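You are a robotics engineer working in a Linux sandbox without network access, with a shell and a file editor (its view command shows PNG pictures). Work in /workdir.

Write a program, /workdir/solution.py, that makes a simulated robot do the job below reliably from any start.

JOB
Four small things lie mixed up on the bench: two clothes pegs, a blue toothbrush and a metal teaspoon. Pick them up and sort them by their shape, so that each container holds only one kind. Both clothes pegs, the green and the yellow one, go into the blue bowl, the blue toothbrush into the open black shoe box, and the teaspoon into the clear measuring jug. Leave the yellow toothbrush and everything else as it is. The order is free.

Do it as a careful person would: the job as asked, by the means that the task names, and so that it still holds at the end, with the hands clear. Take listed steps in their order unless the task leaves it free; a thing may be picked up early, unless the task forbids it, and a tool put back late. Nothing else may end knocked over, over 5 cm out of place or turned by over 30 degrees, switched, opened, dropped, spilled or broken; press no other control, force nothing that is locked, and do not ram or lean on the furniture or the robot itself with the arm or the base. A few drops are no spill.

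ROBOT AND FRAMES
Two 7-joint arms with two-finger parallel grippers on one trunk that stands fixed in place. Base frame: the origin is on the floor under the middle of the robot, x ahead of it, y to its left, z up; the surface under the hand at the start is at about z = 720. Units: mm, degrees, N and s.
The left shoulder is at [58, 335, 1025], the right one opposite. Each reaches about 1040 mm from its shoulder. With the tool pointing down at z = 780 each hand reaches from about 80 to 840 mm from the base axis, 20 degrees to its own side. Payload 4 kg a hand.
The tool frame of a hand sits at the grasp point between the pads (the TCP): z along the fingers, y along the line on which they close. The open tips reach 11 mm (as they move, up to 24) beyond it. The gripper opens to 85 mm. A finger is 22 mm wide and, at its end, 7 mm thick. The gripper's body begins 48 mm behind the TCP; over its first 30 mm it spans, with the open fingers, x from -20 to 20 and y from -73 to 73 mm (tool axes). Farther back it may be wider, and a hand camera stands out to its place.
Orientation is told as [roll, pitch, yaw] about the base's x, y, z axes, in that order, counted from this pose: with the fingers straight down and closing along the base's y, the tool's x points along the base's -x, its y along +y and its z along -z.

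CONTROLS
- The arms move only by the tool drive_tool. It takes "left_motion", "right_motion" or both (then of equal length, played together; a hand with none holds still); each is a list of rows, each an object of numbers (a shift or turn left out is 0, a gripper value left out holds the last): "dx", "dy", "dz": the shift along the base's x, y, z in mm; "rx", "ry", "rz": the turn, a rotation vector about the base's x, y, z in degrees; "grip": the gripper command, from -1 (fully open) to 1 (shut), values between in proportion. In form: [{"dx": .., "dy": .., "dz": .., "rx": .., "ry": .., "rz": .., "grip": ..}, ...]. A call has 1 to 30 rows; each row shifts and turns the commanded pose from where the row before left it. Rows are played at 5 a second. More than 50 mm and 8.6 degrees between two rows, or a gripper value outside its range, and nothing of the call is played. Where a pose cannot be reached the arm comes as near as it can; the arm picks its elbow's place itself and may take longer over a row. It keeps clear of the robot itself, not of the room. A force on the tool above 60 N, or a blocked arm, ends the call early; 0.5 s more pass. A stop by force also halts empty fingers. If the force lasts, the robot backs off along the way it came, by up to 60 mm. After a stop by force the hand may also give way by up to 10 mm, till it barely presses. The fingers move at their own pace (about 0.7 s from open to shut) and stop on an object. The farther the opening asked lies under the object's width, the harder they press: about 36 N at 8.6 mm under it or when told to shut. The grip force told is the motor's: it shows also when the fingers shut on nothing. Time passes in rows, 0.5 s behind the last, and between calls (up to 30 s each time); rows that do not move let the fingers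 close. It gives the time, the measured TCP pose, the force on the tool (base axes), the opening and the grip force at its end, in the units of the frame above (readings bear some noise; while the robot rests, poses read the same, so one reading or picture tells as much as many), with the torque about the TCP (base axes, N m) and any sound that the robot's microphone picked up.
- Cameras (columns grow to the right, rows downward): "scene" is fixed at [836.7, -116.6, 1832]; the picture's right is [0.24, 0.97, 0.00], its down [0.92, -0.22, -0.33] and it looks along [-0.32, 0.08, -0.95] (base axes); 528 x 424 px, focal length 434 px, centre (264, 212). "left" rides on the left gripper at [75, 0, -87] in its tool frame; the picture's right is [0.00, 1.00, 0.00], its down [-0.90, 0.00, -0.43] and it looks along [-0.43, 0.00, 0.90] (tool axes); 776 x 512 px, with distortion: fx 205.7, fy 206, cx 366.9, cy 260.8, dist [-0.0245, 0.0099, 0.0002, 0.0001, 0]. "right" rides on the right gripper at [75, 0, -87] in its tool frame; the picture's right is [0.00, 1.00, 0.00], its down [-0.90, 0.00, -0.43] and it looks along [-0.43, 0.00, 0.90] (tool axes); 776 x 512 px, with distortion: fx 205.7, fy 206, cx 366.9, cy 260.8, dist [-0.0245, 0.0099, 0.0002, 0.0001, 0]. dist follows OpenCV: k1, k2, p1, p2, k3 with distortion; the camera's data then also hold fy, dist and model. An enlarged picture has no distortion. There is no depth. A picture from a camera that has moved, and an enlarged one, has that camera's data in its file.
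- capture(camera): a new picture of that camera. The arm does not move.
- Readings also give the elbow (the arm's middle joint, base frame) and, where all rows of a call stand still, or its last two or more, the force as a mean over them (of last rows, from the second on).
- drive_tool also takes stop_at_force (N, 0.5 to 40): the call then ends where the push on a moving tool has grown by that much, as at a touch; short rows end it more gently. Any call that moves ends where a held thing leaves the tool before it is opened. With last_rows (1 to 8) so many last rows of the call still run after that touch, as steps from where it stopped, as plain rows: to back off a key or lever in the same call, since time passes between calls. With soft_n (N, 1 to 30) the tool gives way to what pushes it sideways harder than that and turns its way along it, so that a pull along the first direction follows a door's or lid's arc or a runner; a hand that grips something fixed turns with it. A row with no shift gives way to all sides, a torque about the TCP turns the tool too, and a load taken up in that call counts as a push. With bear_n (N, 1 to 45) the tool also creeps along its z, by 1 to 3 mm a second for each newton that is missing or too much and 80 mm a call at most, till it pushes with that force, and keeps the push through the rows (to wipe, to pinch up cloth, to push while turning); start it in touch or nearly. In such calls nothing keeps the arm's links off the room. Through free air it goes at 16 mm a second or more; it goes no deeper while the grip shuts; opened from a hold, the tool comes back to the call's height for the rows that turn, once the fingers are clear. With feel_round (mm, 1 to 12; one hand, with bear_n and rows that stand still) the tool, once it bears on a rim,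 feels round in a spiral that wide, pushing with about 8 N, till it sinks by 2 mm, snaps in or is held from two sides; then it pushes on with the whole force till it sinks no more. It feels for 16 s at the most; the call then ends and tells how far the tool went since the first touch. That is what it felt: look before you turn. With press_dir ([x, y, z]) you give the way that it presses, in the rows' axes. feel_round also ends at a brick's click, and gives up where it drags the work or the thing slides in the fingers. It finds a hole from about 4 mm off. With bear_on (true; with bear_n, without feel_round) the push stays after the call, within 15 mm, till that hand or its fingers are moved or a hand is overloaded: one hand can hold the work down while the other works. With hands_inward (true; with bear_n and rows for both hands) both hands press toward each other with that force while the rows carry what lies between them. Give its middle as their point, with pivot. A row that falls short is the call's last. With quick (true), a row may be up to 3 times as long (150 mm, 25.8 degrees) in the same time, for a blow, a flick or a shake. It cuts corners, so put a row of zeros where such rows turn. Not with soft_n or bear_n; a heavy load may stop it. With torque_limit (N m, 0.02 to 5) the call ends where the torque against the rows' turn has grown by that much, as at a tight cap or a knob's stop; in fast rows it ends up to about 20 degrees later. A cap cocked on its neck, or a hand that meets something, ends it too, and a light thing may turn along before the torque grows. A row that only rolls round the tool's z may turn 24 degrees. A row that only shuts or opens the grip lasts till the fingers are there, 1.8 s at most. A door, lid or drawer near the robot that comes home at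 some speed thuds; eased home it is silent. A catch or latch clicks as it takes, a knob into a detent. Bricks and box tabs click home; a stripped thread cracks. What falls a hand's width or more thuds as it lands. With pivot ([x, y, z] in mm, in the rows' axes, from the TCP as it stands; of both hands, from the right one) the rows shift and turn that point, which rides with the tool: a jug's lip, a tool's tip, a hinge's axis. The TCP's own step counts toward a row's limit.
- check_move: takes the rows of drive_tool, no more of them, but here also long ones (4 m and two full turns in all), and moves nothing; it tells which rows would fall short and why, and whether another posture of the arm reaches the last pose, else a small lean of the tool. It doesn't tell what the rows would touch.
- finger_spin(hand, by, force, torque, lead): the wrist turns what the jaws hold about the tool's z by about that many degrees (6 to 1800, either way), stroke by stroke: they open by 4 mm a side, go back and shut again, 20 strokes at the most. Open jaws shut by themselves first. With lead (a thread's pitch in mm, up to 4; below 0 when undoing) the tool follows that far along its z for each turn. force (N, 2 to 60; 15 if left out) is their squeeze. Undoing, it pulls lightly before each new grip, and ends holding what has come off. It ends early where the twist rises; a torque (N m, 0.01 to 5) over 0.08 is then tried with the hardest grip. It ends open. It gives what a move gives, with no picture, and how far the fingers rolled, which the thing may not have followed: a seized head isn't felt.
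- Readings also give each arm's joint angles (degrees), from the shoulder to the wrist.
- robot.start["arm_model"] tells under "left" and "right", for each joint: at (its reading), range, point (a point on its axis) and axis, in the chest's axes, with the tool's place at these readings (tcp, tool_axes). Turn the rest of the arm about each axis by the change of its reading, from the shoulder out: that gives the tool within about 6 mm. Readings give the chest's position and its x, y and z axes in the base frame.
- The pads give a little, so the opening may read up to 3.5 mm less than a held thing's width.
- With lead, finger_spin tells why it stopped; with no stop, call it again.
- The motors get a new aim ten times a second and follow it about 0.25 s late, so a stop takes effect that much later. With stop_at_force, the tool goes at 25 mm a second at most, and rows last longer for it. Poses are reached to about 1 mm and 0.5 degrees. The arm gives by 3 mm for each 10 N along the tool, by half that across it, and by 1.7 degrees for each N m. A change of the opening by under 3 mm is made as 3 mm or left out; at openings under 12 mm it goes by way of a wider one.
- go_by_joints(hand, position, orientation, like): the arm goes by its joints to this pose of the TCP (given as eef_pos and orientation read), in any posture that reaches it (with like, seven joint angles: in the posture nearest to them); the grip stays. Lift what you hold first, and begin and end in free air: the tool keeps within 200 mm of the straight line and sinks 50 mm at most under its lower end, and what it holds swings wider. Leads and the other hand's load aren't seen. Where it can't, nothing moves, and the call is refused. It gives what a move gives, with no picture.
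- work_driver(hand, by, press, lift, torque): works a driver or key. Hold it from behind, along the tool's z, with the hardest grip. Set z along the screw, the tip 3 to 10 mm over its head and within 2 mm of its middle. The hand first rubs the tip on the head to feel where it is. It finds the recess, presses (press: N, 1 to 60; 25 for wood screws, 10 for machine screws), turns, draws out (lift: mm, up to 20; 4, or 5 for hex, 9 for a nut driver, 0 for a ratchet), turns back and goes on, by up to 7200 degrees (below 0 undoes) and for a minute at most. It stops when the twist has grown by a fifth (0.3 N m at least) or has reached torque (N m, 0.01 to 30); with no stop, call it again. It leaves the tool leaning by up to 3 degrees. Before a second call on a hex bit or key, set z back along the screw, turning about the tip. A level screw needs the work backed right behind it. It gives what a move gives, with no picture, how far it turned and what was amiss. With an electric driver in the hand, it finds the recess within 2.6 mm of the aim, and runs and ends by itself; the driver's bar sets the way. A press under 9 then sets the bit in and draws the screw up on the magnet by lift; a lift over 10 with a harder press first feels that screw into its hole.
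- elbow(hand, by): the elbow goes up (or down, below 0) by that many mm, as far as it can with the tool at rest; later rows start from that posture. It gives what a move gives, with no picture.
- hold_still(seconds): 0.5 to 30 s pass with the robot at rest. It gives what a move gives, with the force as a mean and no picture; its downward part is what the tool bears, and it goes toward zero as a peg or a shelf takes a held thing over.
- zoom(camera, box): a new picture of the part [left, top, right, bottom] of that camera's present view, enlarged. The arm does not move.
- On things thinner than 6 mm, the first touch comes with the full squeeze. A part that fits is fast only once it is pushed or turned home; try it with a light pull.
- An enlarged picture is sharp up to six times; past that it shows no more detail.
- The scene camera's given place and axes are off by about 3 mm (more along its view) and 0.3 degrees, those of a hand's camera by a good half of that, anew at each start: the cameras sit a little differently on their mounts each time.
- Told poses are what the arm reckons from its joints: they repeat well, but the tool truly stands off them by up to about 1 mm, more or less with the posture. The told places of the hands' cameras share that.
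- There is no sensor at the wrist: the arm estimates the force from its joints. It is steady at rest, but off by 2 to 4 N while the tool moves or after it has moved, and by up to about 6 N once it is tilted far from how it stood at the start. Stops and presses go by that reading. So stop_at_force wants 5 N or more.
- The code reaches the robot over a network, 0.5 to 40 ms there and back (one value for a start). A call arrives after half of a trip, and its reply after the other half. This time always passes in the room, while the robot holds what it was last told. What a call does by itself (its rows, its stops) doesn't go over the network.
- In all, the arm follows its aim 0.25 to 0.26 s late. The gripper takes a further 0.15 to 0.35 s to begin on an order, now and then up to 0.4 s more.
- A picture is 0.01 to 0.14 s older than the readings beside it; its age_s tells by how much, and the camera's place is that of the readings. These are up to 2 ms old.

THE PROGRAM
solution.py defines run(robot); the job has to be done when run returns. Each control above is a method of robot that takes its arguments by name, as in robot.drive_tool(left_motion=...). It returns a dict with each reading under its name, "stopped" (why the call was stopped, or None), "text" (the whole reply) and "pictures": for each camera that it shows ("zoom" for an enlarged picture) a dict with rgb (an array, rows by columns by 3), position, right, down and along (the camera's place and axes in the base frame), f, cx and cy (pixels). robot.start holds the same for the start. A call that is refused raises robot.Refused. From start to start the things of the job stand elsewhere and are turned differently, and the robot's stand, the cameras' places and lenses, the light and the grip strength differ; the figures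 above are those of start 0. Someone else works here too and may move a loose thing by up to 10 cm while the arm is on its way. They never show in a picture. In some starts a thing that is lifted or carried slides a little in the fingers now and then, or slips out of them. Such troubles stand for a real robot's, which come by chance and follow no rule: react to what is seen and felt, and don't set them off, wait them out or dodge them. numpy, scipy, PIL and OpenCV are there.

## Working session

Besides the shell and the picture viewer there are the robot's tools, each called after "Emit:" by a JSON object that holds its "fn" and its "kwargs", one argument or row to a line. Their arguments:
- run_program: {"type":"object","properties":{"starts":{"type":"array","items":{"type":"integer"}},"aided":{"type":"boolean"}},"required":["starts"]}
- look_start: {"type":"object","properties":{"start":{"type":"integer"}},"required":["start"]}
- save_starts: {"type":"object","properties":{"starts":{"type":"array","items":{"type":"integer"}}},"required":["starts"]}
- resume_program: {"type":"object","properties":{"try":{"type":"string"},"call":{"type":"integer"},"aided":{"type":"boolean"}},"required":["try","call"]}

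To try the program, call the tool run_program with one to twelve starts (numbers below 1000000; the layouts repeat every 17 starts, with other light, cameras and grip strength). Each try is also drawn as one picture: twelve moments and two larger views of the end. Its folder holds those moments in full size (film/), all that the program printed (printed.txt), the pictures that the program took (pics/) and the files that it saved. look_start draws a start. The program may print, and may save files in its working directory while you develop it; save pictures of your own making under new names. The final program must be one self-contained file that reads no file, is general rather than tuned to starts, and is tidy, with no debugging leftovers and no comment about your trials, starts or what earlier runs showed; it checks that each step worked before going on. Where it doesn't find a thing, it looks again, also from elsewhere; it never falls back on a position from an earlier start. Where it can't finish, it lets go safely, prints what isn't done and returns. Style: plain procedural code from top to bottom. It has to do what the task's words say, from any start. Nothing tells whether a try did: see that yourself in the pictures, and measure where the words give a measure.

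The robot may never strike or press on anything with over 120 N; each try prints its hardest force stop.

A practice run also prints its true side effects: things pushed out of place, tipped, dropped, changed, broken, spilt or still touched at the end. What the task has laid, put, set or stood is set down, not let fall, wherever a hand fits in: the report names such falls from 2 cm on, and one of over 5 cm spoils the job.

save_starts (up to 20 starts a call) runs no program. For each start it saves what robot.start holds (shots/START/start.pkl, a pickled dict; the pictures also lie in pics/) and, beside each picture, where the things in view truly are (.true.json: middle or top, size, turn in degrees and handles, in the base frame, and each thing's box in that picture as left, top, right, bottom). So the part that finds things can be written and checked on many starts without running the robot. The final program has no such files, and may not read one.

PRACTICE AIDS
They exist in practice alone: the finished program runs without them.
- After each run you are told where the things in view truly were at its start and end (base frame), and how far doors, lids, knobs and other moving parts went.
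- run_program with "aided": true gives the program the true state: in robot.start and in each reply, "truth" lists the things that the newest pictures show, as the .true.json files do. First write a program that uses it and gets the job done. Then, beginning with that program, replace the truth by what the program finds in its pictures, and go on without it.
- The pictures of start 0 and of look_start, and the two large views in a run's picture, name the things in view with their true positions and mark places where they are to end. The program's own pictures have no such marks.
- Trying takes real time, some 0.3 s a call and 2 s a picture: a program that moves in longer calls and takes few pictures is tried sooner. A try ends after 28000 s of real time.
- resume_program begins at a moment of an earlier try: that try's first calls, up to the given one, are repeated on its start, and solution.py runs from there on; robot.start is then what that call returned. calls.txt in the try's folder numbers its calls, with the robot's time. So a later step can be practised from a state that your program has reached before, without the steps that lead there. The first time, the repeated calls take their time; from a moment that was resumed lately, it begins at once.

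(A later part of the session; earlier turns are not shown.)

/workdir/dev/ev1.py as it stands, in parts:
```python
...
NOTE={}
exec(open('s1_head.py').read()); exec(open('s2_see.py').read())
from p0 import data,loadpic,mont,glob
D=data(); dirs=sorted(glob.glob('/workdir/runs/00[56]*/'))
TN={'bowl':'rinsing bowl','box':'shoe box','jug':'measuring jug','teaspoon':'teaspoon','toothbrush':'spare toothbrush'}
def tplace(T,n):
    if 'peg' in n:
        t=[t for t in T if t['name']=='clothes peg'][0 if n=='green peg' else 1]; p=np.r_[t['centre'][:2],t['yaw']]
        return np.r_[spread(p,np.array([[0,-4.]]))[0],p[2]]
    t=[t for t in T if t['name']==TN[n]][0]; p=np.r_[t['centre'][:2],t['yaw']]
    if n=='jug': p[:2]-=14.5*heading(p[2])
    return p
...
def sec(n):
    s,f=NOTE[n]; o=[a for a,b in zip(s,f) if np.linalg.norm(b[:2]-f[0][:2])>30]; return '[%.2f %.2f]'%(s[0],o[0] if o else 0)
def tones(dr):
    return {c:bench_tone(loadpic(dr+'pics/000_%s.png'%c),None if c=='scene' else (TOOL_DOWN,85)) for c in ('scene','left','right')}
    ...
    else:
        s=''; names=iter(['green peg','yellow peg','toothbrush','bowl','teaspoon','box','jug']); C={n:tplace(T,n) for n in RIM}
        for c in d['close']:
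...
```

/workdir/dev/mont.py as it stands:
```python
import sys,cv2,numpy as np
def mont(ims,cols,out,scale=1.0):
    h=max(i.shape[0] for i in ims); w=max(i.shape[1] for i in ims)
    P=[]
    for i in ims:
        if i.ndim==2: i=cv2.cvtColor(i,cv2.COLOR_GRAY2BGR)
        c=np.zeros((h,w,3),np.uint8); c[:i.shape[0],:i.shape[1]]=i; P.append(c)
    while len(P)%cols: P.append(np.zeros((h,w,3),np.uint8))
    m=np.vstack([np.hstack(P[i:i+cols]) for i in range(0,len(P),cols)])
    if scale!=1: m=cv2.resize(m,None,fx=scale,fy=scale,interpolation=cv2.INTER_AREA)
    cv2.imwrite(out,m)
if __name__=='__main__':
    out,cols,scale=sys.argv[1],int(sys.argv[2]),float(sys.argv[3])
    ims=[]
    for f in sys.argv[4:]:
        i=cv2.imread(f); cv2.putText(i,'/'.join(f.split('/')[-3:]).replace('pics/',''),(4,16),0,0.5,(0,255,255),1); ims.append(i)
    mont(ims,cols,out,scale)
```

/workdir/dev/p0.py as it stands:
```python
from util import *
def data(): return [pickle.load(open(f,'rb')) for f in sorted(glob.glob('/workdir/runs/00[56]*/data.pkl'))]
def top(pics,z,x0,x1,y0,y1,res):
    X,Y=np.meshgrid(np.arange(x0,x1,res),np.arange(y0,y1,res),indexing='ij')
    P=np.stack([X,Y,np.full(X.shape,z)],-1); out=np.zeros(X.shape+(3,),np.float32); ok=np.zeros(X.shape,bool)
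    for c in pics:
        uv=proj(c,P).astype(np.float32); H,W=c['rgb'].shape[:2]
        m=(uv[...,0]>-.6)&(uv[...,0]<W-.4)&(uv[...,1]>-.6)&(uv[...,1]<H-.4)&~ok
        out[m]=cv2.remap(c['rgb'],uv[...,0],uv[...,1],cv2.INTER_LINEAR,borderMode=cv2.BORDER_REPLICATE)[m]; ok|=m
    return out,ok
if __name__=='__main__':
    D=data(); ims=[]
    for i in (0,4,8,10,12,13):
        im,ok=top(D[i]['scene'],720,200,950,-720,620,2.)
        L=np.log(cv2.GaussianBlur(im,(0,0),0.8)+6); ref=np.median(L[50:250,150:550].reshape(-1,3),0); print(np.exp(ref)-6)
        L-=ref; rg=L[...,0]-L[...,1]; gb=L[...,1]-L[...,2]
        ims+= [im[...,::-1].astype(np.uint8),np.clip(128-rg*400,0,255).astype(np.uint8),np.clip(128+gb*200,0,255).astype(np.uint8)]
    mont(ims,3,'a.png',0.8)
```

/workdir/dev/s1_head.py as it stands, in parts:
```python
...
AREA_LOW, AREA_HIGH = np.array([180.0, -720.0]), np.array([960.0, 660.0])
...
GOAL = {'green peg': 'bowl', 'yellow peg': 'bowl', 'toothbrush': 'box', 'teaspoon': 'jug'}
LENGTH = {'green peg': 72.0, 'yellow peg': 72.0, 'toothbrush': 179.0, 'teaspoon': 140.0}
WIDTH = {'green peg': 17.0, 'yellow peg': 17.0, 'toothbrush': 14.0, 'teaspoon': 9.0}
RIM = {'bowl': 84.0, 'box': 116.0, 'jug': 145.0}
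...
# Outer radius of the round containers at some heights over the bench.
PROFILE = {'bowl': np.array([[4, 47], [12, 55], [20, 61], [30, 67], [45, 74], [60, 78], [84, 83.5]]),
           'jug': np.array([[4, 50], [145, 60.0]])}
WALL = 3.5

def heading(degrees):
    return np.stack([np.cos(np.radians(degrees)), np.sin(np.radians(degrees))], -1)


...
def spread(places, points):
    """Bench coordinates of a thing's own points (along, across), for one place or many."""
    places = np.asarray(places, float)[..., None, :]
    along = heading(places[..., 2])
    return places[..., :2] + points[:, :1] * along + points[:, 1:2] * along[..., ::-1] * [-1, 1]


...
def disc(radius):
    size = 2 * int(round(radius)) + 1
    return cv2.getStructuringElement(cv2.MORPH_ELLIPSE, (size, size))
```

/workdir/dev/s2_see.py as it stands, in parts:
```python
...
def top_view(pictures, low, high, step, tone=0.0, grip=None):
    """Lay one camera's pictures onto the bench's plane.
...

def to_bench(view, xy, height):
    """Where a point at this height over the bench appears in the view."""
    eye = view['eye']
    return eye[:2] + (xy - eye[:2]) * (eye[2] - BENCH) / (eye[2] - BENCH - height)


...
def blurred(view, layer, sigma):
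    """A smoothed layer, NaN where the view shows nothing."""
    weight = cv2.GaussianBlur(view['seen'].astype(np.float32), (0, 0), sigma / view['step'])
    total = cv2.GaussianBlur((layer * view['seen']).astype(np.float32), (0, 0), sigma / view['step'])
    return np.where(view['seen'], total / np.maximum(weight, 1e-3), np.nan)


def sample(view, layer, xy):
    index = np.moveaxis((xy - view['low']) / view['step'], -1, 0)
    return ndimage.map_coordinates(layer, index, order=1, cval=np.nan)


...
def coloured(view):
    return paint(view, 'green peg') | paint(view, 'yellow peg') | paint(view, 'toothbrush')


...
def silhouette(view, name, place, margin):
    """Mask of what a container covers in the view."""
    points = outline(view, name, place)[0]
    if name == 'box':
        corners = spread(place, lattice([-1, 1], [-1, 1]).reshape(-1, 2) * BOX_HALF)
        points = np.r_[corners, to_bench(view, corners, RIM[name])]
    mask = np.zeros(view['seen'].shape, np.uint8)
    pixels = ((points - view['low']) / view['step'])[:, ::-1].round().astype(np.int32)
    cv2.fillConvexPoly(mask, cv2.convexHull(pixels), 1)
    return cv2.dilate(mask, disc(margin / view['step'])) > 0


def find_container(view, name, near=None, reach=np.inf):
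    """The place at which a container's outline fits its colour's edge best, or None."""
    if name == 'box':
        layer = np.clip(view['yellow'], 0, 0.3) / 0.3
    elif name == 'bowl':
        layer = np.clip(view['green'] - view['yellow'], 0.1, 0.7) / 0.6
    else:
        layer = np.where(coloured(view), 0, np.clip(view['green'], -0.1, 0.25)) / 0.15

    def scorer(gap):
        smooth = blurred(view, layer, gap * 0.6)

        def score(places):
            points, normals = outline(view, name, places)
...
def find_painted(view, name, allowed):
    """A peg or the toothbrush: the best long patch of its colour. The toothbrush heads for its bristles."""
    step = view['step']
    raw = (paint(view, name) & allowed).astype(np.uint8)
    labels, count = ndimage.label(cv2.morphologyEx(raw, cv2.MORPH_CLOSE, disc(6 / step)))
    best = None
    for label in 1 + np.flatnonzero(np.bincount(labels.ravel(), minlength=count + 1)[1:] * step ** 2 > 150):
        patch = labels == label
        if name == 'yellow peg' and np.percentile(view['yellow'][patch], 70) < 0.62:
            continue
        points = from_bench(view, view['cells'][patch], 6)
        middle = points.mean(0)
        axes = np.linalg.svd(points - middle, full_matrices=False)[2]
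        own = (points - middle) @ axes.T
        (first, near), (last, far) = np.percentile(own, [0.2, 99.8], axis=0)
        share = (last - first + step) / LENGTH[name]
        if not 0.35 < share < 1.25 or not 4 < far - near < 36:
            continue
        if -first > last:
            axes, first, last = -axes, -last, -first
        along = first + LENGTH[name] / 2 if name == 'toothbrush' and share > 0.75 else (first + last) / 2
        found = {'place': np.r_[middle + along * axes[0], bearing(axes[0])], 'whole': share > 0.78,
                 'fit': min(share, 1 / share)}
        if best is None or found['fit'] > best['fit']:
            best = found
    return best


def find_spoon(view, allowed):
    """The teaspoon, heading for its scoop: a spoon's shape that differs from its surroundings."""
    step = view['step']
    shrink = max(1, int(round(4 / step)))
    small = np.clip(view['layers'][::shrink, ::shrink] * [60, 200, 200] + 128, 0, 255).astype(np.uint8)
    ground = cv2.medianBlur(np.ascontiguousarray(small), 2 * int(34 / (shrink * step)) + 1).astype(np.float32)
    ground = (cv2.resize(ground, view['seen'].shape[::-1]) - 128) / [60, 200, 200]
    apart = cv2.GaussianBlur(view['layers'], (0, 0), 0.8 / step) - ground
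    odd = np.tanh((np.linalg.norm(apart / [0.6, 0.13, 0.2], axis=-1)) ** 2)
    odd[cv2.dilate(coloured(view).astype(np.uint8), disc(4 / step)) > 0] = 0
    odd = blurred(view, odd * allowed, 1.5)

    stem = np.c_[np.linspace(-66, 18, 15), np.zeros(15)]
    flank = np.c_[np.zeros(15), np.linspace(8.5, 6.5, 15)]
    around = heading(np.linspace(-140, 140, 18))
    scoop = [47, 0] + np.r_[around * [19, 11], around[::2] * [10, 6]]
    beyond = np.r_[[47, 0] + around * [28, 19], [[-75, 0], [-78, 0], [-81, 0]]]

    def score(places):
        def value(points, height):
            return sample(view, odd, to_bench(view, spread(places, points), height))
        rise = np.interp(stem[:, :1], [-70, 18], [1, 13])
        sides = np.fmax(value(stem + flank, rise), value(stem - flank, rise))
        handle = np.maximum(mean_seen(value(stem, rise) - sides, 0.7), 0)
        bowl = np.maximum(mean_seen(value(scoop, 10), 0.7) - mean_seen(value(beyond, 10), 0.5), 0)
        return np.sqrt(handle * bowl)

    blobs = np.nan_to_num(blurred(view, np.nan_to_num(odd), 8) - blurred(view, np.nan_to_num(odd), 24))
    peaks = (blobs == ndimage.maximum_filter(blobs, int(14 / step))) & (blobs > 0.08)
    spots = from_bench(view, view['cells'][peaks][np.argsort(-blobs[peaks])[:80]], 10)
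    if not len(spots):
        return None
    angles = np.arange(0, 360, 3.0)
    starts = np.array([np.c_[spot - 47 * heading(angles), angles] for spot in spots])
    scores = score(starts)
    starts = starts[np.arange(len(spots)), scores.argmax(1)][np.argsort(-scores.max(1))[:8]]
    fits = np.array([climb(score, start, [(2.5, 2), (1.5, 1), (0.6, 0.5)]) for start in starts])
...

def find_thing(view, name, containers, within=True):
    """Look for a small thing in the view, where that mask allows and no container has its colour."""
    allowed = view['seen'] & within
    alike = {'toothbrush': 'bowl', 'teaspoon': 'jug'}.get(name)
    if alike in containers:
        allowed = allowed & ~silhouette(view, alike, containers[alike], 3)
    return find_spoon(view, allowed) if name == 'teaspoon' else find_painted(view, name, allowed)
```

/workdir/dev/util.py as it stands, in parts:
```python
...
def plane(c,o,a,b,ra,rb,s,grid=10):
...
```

```bash
cd /workdir/dev; cat > ev2.py <<'E'
from ev1 import *
from util import plane
def crop(pics,p,s=1.3):
    u=np.r_[heading(p[2]),0]; v=np.array([-u[1],u[0],0]); ims=[plane(c,np.r_[p[:2],726],u,v,(-100,100),(-50,50),s,0) for c in pics]
    return np.max(ims,0)
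ims=[]
for i,(d,dr) in enumerate(zip(D,dirs)):
    tone=tones(dr); T=d['truth']; C={n:tplace(T,n) for n in RIM}
    v=top_view(d['scene'],AREA_LOW,AREA_HIGH,1.5,tone['scene'])
    if i in (1,6,12):
        ims.append(crop(d['scene'],find_thing(v,'yellow peg',C)['place'])); ims.append(crop(d['scene'],tplace(T,'yellow peg')))
    c=d['close'][4]; q=tplace(T,'teaspoon')
    for pics,vv in ((d['scene'],v),(c['pics'][:1],top_view(c['pics'][:1],q[:2]-170,q[:2]+170,0.8,tone[c['hand']],(c['pose'][1],0)))):
        find_thing(vv,'teaspoon',C); s,f=NOTE['teaspoon']
        for a,b in zip(s,f):
            if np.linalg.norm(b[:2]-f[0][:2])>30:
                im=crop(pics,b); cv2.putText(im,f'{i} {a:.2f}',(3,14),0,0.5,(0,255,255)); ims.append(im); break
    if i in (7,9):
        c=d['close'][3]; q=tplace(T,'bowl'); vv=top_view(c['pics'][-1:],q[:2]-380,q[:2]+380,2.,tone[c['hand']],(c['pose'][1],0)); p=find_container(vv,'bowl',q,100)
        print([round(float(np.mean(sample(vv,vv['green']-vv['yellow'],to_bench(vv,p[:2]+r*heading(np.arange(0,360,10)),84)))),2) for r in range(76,92,2)])
mont(ims,6,'a.png')
E
python3 ev2.py
```

```text
[1.06, 1.04, 1.01, 0.94, 0.81, 0.63, 0.39, 0.23]
[1.07, 1.05, 1.01, 0.9, 0.77, 0.59, 0.37, 0.24]
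```

View /workdir/dev/a.png

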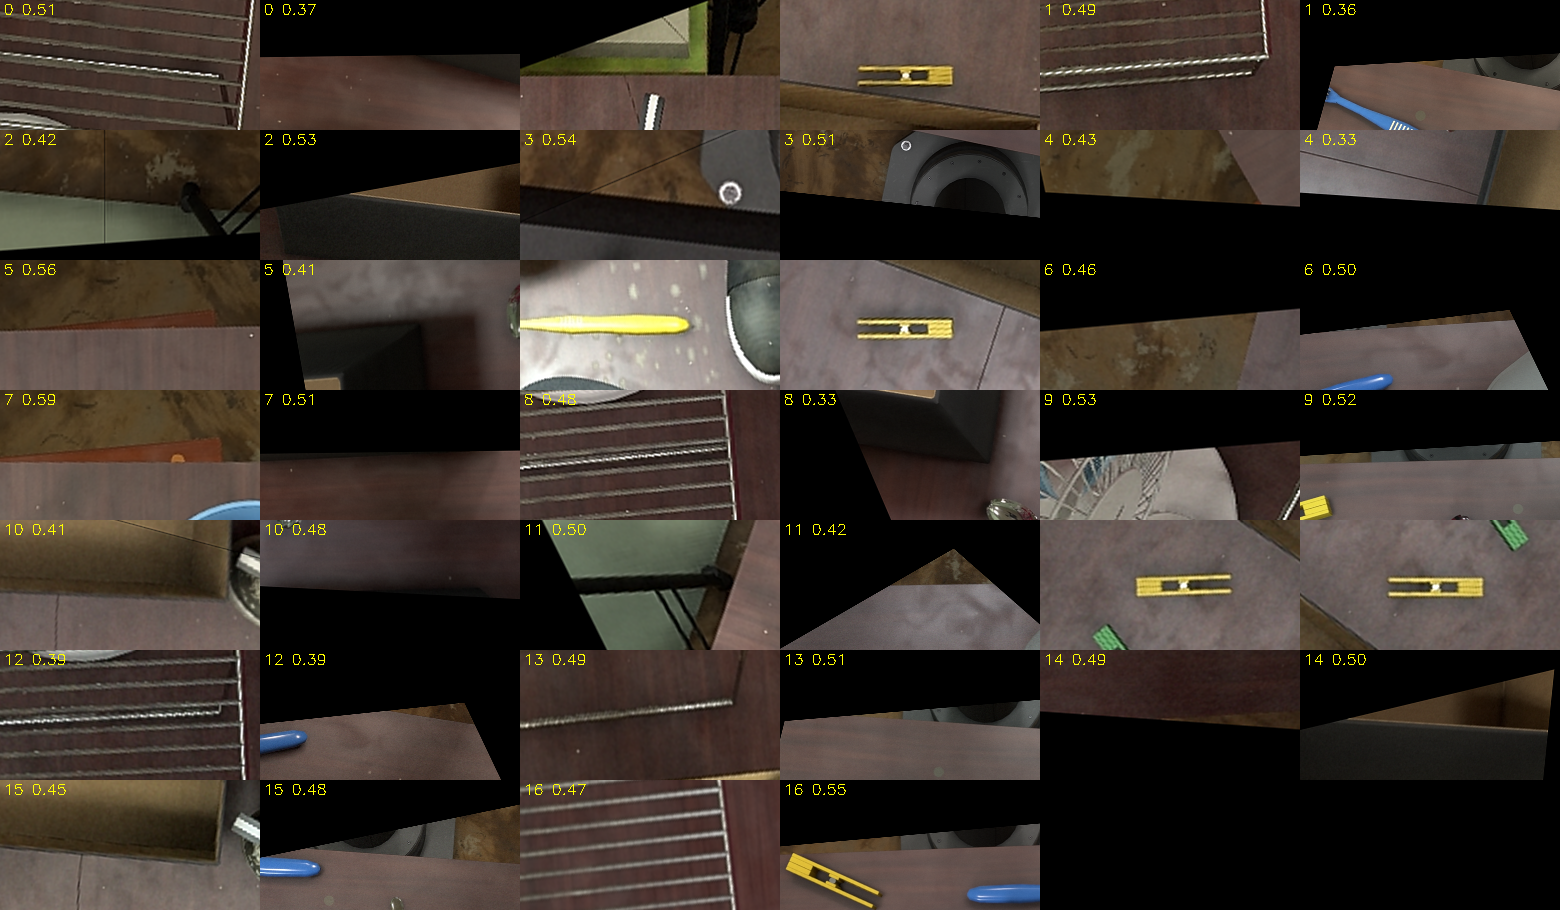

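```bash
cd /workdir/dev; python3 - <<'E'
import re
s=open('s1_head.py').read()
s=s.replace("[60, 78], [84, 83.5]]","[60, 79], [84, 85.0]]").replace("WALL = 3.5","WALL = {'bowl': 5.0, 'box': 4.0, 'jug': 3.0}")
open('s1_head.py','w').write(s)
s=open('s2_see.py').read()
s=s.replace("np.clip(view['green'] - view['yellow'], 0.1, 0.7) / 0.6","np.clip(view['green'] - view['yellow'] - 0.3, 0, 0.6) / 0.6")
s=s.replace('''def to_bench(view''','''def bench_bounds(view):
    """The corners of the part of the view that has the bench's colour."""
    wood = view['seen'] & (abs(blurred(view, view['yellow'], 3)) < 0.1) & (blurred(view, view['green'], 3) < 0.09)
    labels, _ = ndimage.label(cv2.morphologyEx(wood.astype(np.uint8), cv2.MORPH_OPEN, disc(9 / view['step'])))
    large = np.bincount(labels.ravel()) * view['step'] ** 2 > 15000
    points = view['cells'][large[labels] & (labels > 0)]
    if not len(points):
        return AREA_LOW, AREA_HIGH
    return np.percentile(points, 0.05, axis=0), np.maximum(np.percentile(points, 99.95, axis=0), [AREA_HIGH[0], 0])


def over_bench(view, bounds, margin):
    return ((view['cells'] > bounds[0] - margin) & (view['cells'] < bounds[1] + margin)).all(-1)


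def to_bench(view''',1)
s=s.replace('''    best = None
    for label in''','''    brink = ~ndimage.binary_erosion(view['seen'], iterations=3)
    best = None
    for label in''')
s=s.replace('''        if name == 'yellow peg' and np.percentile(view['yellow'][patch], 70) < 0.62:
''','''        if brink[patch].any() or name == 'yellow peg' and np.percentile(view['yellow'][patch], 70) < 0.62:
''')
s=s.replace("if not 0.35 < share","if not 0.25 < share")
s=s.replace("odd = blurred(view, odd * allowed, 1.5)","""odd = blurred(view, odd, 1.5)
    glitter = blurred(view, abs(blurred(view, view['light'], 1) - blurred(view, view['light'], 4)), 2)""")
s=s.replace('''        def value(points, height):
            return sample(view, odd, to_bench(view, spread(places, points), height))
''','''        def value(layer, points, height, unseen):
            return np.nan_to_num(sample(view, layer, to_bench(view, spread(places, points), height)), nan=unseen)
''')
a=s.index("        sides = np.fmax"); b=s.index("    blobs = ")
s=s[:a]+'''        sides = np.maximum(value(odd, stem + flank, rise, 1), value(odd, stem - flank, rise, 1))
        handle = (value(odd, stem, rise, 0) - sides).mean(-1)
        bowl = value(odd, scoop, 10, 0).mean(-1) - 1.4 * value(odd, beyond, 10, 0.7).mean(-1)
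        shine = np.minimum(value(glitter, scoop, 10, 0).mean(-1) / 0.12, 1)
        return np.sqrt(np.maximum(handle, 0) * np.maximum(bowl, 0)) * shine

'''+s[b:]
s=s.replace("& (blobs > 0.08)","& (blobs > 0.08) & allowed")
a=s.index("def find_thing")
s=s[:a]+'''def find_thing(view, name, containers, allowed):
    """Look for a small thing where that mask allows, but not in the container that has its colour."""
    alike = {'toothbrush': 'bowl', 'teaspoon': 'jug'}.get(name)
    if alike in containers:
        allowed = allowed & ~silhouette(view, alike, containers[alike], 3)
    return find_spoon(view, allowed) if name == 'teaspoon' else find_painted(view, name, allowed)


def body(name, place):
    """The corners of a small thing's outline on the bench."""
    half = np.array([LENGTH[name], WIDTH[name]]) / 2
    corners = np.array([[-1, -1], [-1, 1], [1, 1], [1, -1]]) * half
    if name == 'teaspoon':
        corners = np.array([[-70, -5], [-70, 5], [22, 5], [38, 14], [58, 14], [70, 5],
                            [70, -5], [58, -14], [38, -14], [22, -5]])
    return spread(place, corners)


def fill(grid, polygon):
    mask = np.zeros(grid['cells'].shape[:2], np.uint8)
    cv2.fillPoly(mask, [((polygon - grid['low']) / grid['step'])[:, ::-1].round().astype(np.int32)], 1)
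    return mask


def clutter(view, bounds, containers, things):
    """1 where the view shows something grey on the bench (the rack, shoes, the jug), 0 where not, else NaN."""
    step = view['step']
    known = coloured(view).astype(np.uint8)
    for name, thing in things.items():
        known |= fill(view, to_bench(view, body(name, thing['place']), 7))
    known = cv2.dilate(known, disc(9 / step)) > 0
    for name in set(containers) - {'jug'}:
        known |= silhouette(view, name, containers[name], 8)
    grey = (blurred(view, view['green'], 1) > 0.115) & ~known & over_bench(view, bounds, -12)
    labels, _ = ndimage.label(grey)
    grey &= (np.bincount(labels.ravel()) * step ** 2 > 120)[labels]
    grey = cv2.morphologyEx(grey.astype(np.uint8), cv2.MORPH_CLOSE, disc(14 / step))
    return np.where(view['seen'], grey, np.nan)


'''
s=s.replace('''    mask = np.zeros(view['seen'].shape, np.uint8)
    pixels = ((points - view['low']) / view['step'])[:, ::-1].round().astype(np.int32)
    cv2.fillConvexPoly(mask, cv2.convexHull(pixels), 1)
    return cv2.dilate(mask, disc(margin / view['step'])) > 0
''','''    hull = cv2.convexHull(points.astype(np.float32))[:, 0]
    return cv2.dilate(fill(view, hull), disc(margin / view['step'])) > 0
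''')
open('s2_see.py','w').write(s)
E
cat > ev3.py <<'E'
from ev1 import *
ims=[]
for i,(d,dr) in enumerate(zip(D,dirs)):
    tone=tones(dr); T=d['truth']; 
    v=top_view(d['scene'],AREA_LOW,AREA_HIGH,1.5,tone['scene']); C={n:find_container(v,n) for n in RIM}; B=bench_bounds(v); s=sec('bowl')
    th={n:find_thing(v,n,C,over_bench(v,B,10)) for n in GOAL}
    s+=' '.join('%s %.0f %.2f'%(n[:3],np.linalg.norm(f['place'][:2]-tplace(T,n)[:2]),f['fit']) if f else n+' NONE' for n,f in th.items())+sec('teaspoon')
    cl=clutter(v,B,C,{n:f for n,f in th.items() if f})
    im=np.clip(np.exp(v['light'])*70,0,255).astype(np.uint8); im=np.dstack([im,im,np.where(cl>0,255,im)]).astype(np.uint8); im[~over_bench(v,B,0)]//=2
    ims.append(cv2.resize(im,None,fx=.42,fy=.42,interpolation=cv2.INTER_AREA))
    s+=' | '
    for k,n in ((0,'green peg'),(1,'yellow peg'),(2,'toothbrush'),(4,'teaspoon')):
        c=d['close'][k]; q=tplace(T,n); vv=top_view(c['pics'][:1],q[:2]-170,q[:2]+170,0.8,tone[c['hand']],(c['pose'][1],0))
        f=find_thing(vv,n,C,over_bench(vv,B,25)); s+='%s %.0f %.2f '%(n[:3],np.linalg.norm(f['place'][:2]-q[:2]),f['fit']) if f else n+' NONE '
    s+=sec('teaspoon')
    vv=top_view(c['pics'][1:],q[:2]-380,q[:2]+380,2.,tone[c['hand']],(c['pose'][1],0))
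    if i in (4,8,11):
        cl=clutter(vv,B,C,{n:f for n,f in th.items() if f}); im=np.clip(np.exp(vv['light'])*70*vv['seen'],0,255).astype(np.uint8); im=np.dstack([im,im,np.where(cl>0,255,im)]).astype(np.uint8)
        ims.append(cv2.resize(im,None,fx=.56,fy=.56,interpolation=cv2.INTER_AREA))
    print(i,B[0].round(),B[1].round(),s)
mont(ims,4,'a.png')
E
python3 ev3.py
```

```text
0 [ 339. -720.] [960. 544.] [0.90 0.00]gre 8 0.97 yel 9 0.97 too 6 0.85 tea 6 0.66[0.66 0.47] | gre 1 0.99 yel 4 1.00 too 3 0.88 tea 3 0.68 [0.68 0.00]
1 [ 297. -720.] [960. 534.] [0.90 0.00]gre 7 0.97 yel 12 0.64 too 7 0.95 tea 7 0.68[0.68 0.45] | gre 1 0.98 yel 2 0.99 too 2 0.99 tea 2 0.79 [0.79 0.06]
2 [ 254. -720.] [960. 494.] [0.90 0.00]gre 5 0.99 yel 7 1.00 too 4 0.85 tea 4 0.73[0.73 0.44] | gre 2 0.98 yel 1 0.99 too 2 0.99 tea 3 0.77 [0.77 0.18]
3 [ 303. -720.] [960. 542.] [0.88 0.00]gre 7 0.98 yel 4 0.98 too 7 0.82 tea 4 0.65[0.65 0.48] | gre 3 0.98 yel 2 0.99 too 2 0.89 tea 2 0.76 [0.76 0.29]
4 [ 300. -720.] [960. 542.] [0.90 0.00]gre 3 0.98 yel 4 0.99 too 2 0.94 tea 2 0.66[0.66 0.35] | gre 3 0.97 yel 4 0.98 too 2 1.00 tea 2 0.78 [0.78 0.17]
5 [ 297. -720.] [960. 591.] [0.89 0.00]gre 3 0.98 yel 6 0.99 too 4 0.85 tea 2 0.74[0.74 0.33] | gre 4 0.99 yel 2 1.00 too 1 0.86 tea 4 0.83 [0.83 0.10]
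6 [ 296. -698.] [960. 596.] [0.87 0.00]gre 5 0.98 yel 454 0.95 too 4 0.90 tea 3 0.70[0.70 0.33] | gre 3 0.97 yel 2 0.97 too 1 0.88 tea 0 0.72 [0.72 0.16]
7 [ 342. -720.] [960. 544.] [0.88 0.00]gre 6 0.97 yel 5 0.99 too 7 0.84 tea 7 0.79[0.79 0.34] | gre 3 0.97 yel 2 0.98 too 3 1.00 tea 4 0.78 [0.78 0.01]
8 [ 231. -720.] [960. 502.] [0.86 0.00]gre 4 0.99 yel 3 0.99 too 2 0.90 tea 3 0.68[0.68 0.42] | gre 3 0.97 yel 3 0.99 too 3 0.86 tea 3 0.73 [0.73 0.06]
9 [ 345. -720.] [960. 558.] [0.88 0.00]gre 3 0.99 yel 1 0.99 too 1 0.84 tea 1 0.67[0.67 0.43] | gre 2 0.97 yel 3 1.00 too 1 0.86 tea 2 0.75 [0.75 0.00]
10 [ 243. -720.] [960. 548.] [0.89 0.00]gre 7 0.99 yel 5 1.00 too 7 0.86 tea 8 0.76[0.76 0.32] | gre 2 0.97 yel 1 0.98 too 2 1.00 tea 2 0.79 [0.79 0.02]
11 [ 284. -720.] [960. 550.] [0.81 0.00]gre 8 0.97 yel 9 0.99 too 6 0.89 tea 6 0.76[0.76 0.43] | gre 2 0.97 yel 2 0.99 too 1 0.99 tea 1 0.84 [0.84 0.10]
12 [ 297. -720.] [960. 549.] [0.87 0.00]gre 3 1.00 yel 14 0.71 too 3 0.85 tea 4 0.72[0.72 0.33] | gre 2 0.97 yel 3 0.98 too 1 1.00 tea 6 0.73 [0.73 0.05]
13 [ 297. -720.] [960. 537.] [0.89 0.00]gre 5 0.95 yel 8 0.99 too 6 0.86 tea 7 0.68[0.68 0.46] | gre 3 0.98 yel 3 0.98 too 2 0.99 tea 1 0.74 [0.74 0.20]
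14 [ 237. -720.] [960. 492.] [0.90 0.00]gre 11 0.97 yel 8 0.97 too 10 0.85 tea 9 0.62[0.62 0.35] | gre 2 0.98 yel 1 0.99 too 2 0.87 tea 3 0.67 [0.67 0.04]
15 [ 303. -720.] [960. 496.] [0.88 0.00]gre 2 0.99 yel 4 0.99 too 3 0.86 tea 3 0.76[0.76 0.39] | gre 1 0.98 yel 2 1.00 too 0 0.86 tea 2 0.82 [0.82 0.03]
16 [ 302. -720.] [960. 544.] [0.89 0.00]gre 2 0.98 yel 5 1.00 too 6 0.86 tea 6 0.82[0.82 0.38] | gre 4 0.97 yel 3 0.97 too 1 0.87 tea 3 0.77 [0.77 0.01]
```

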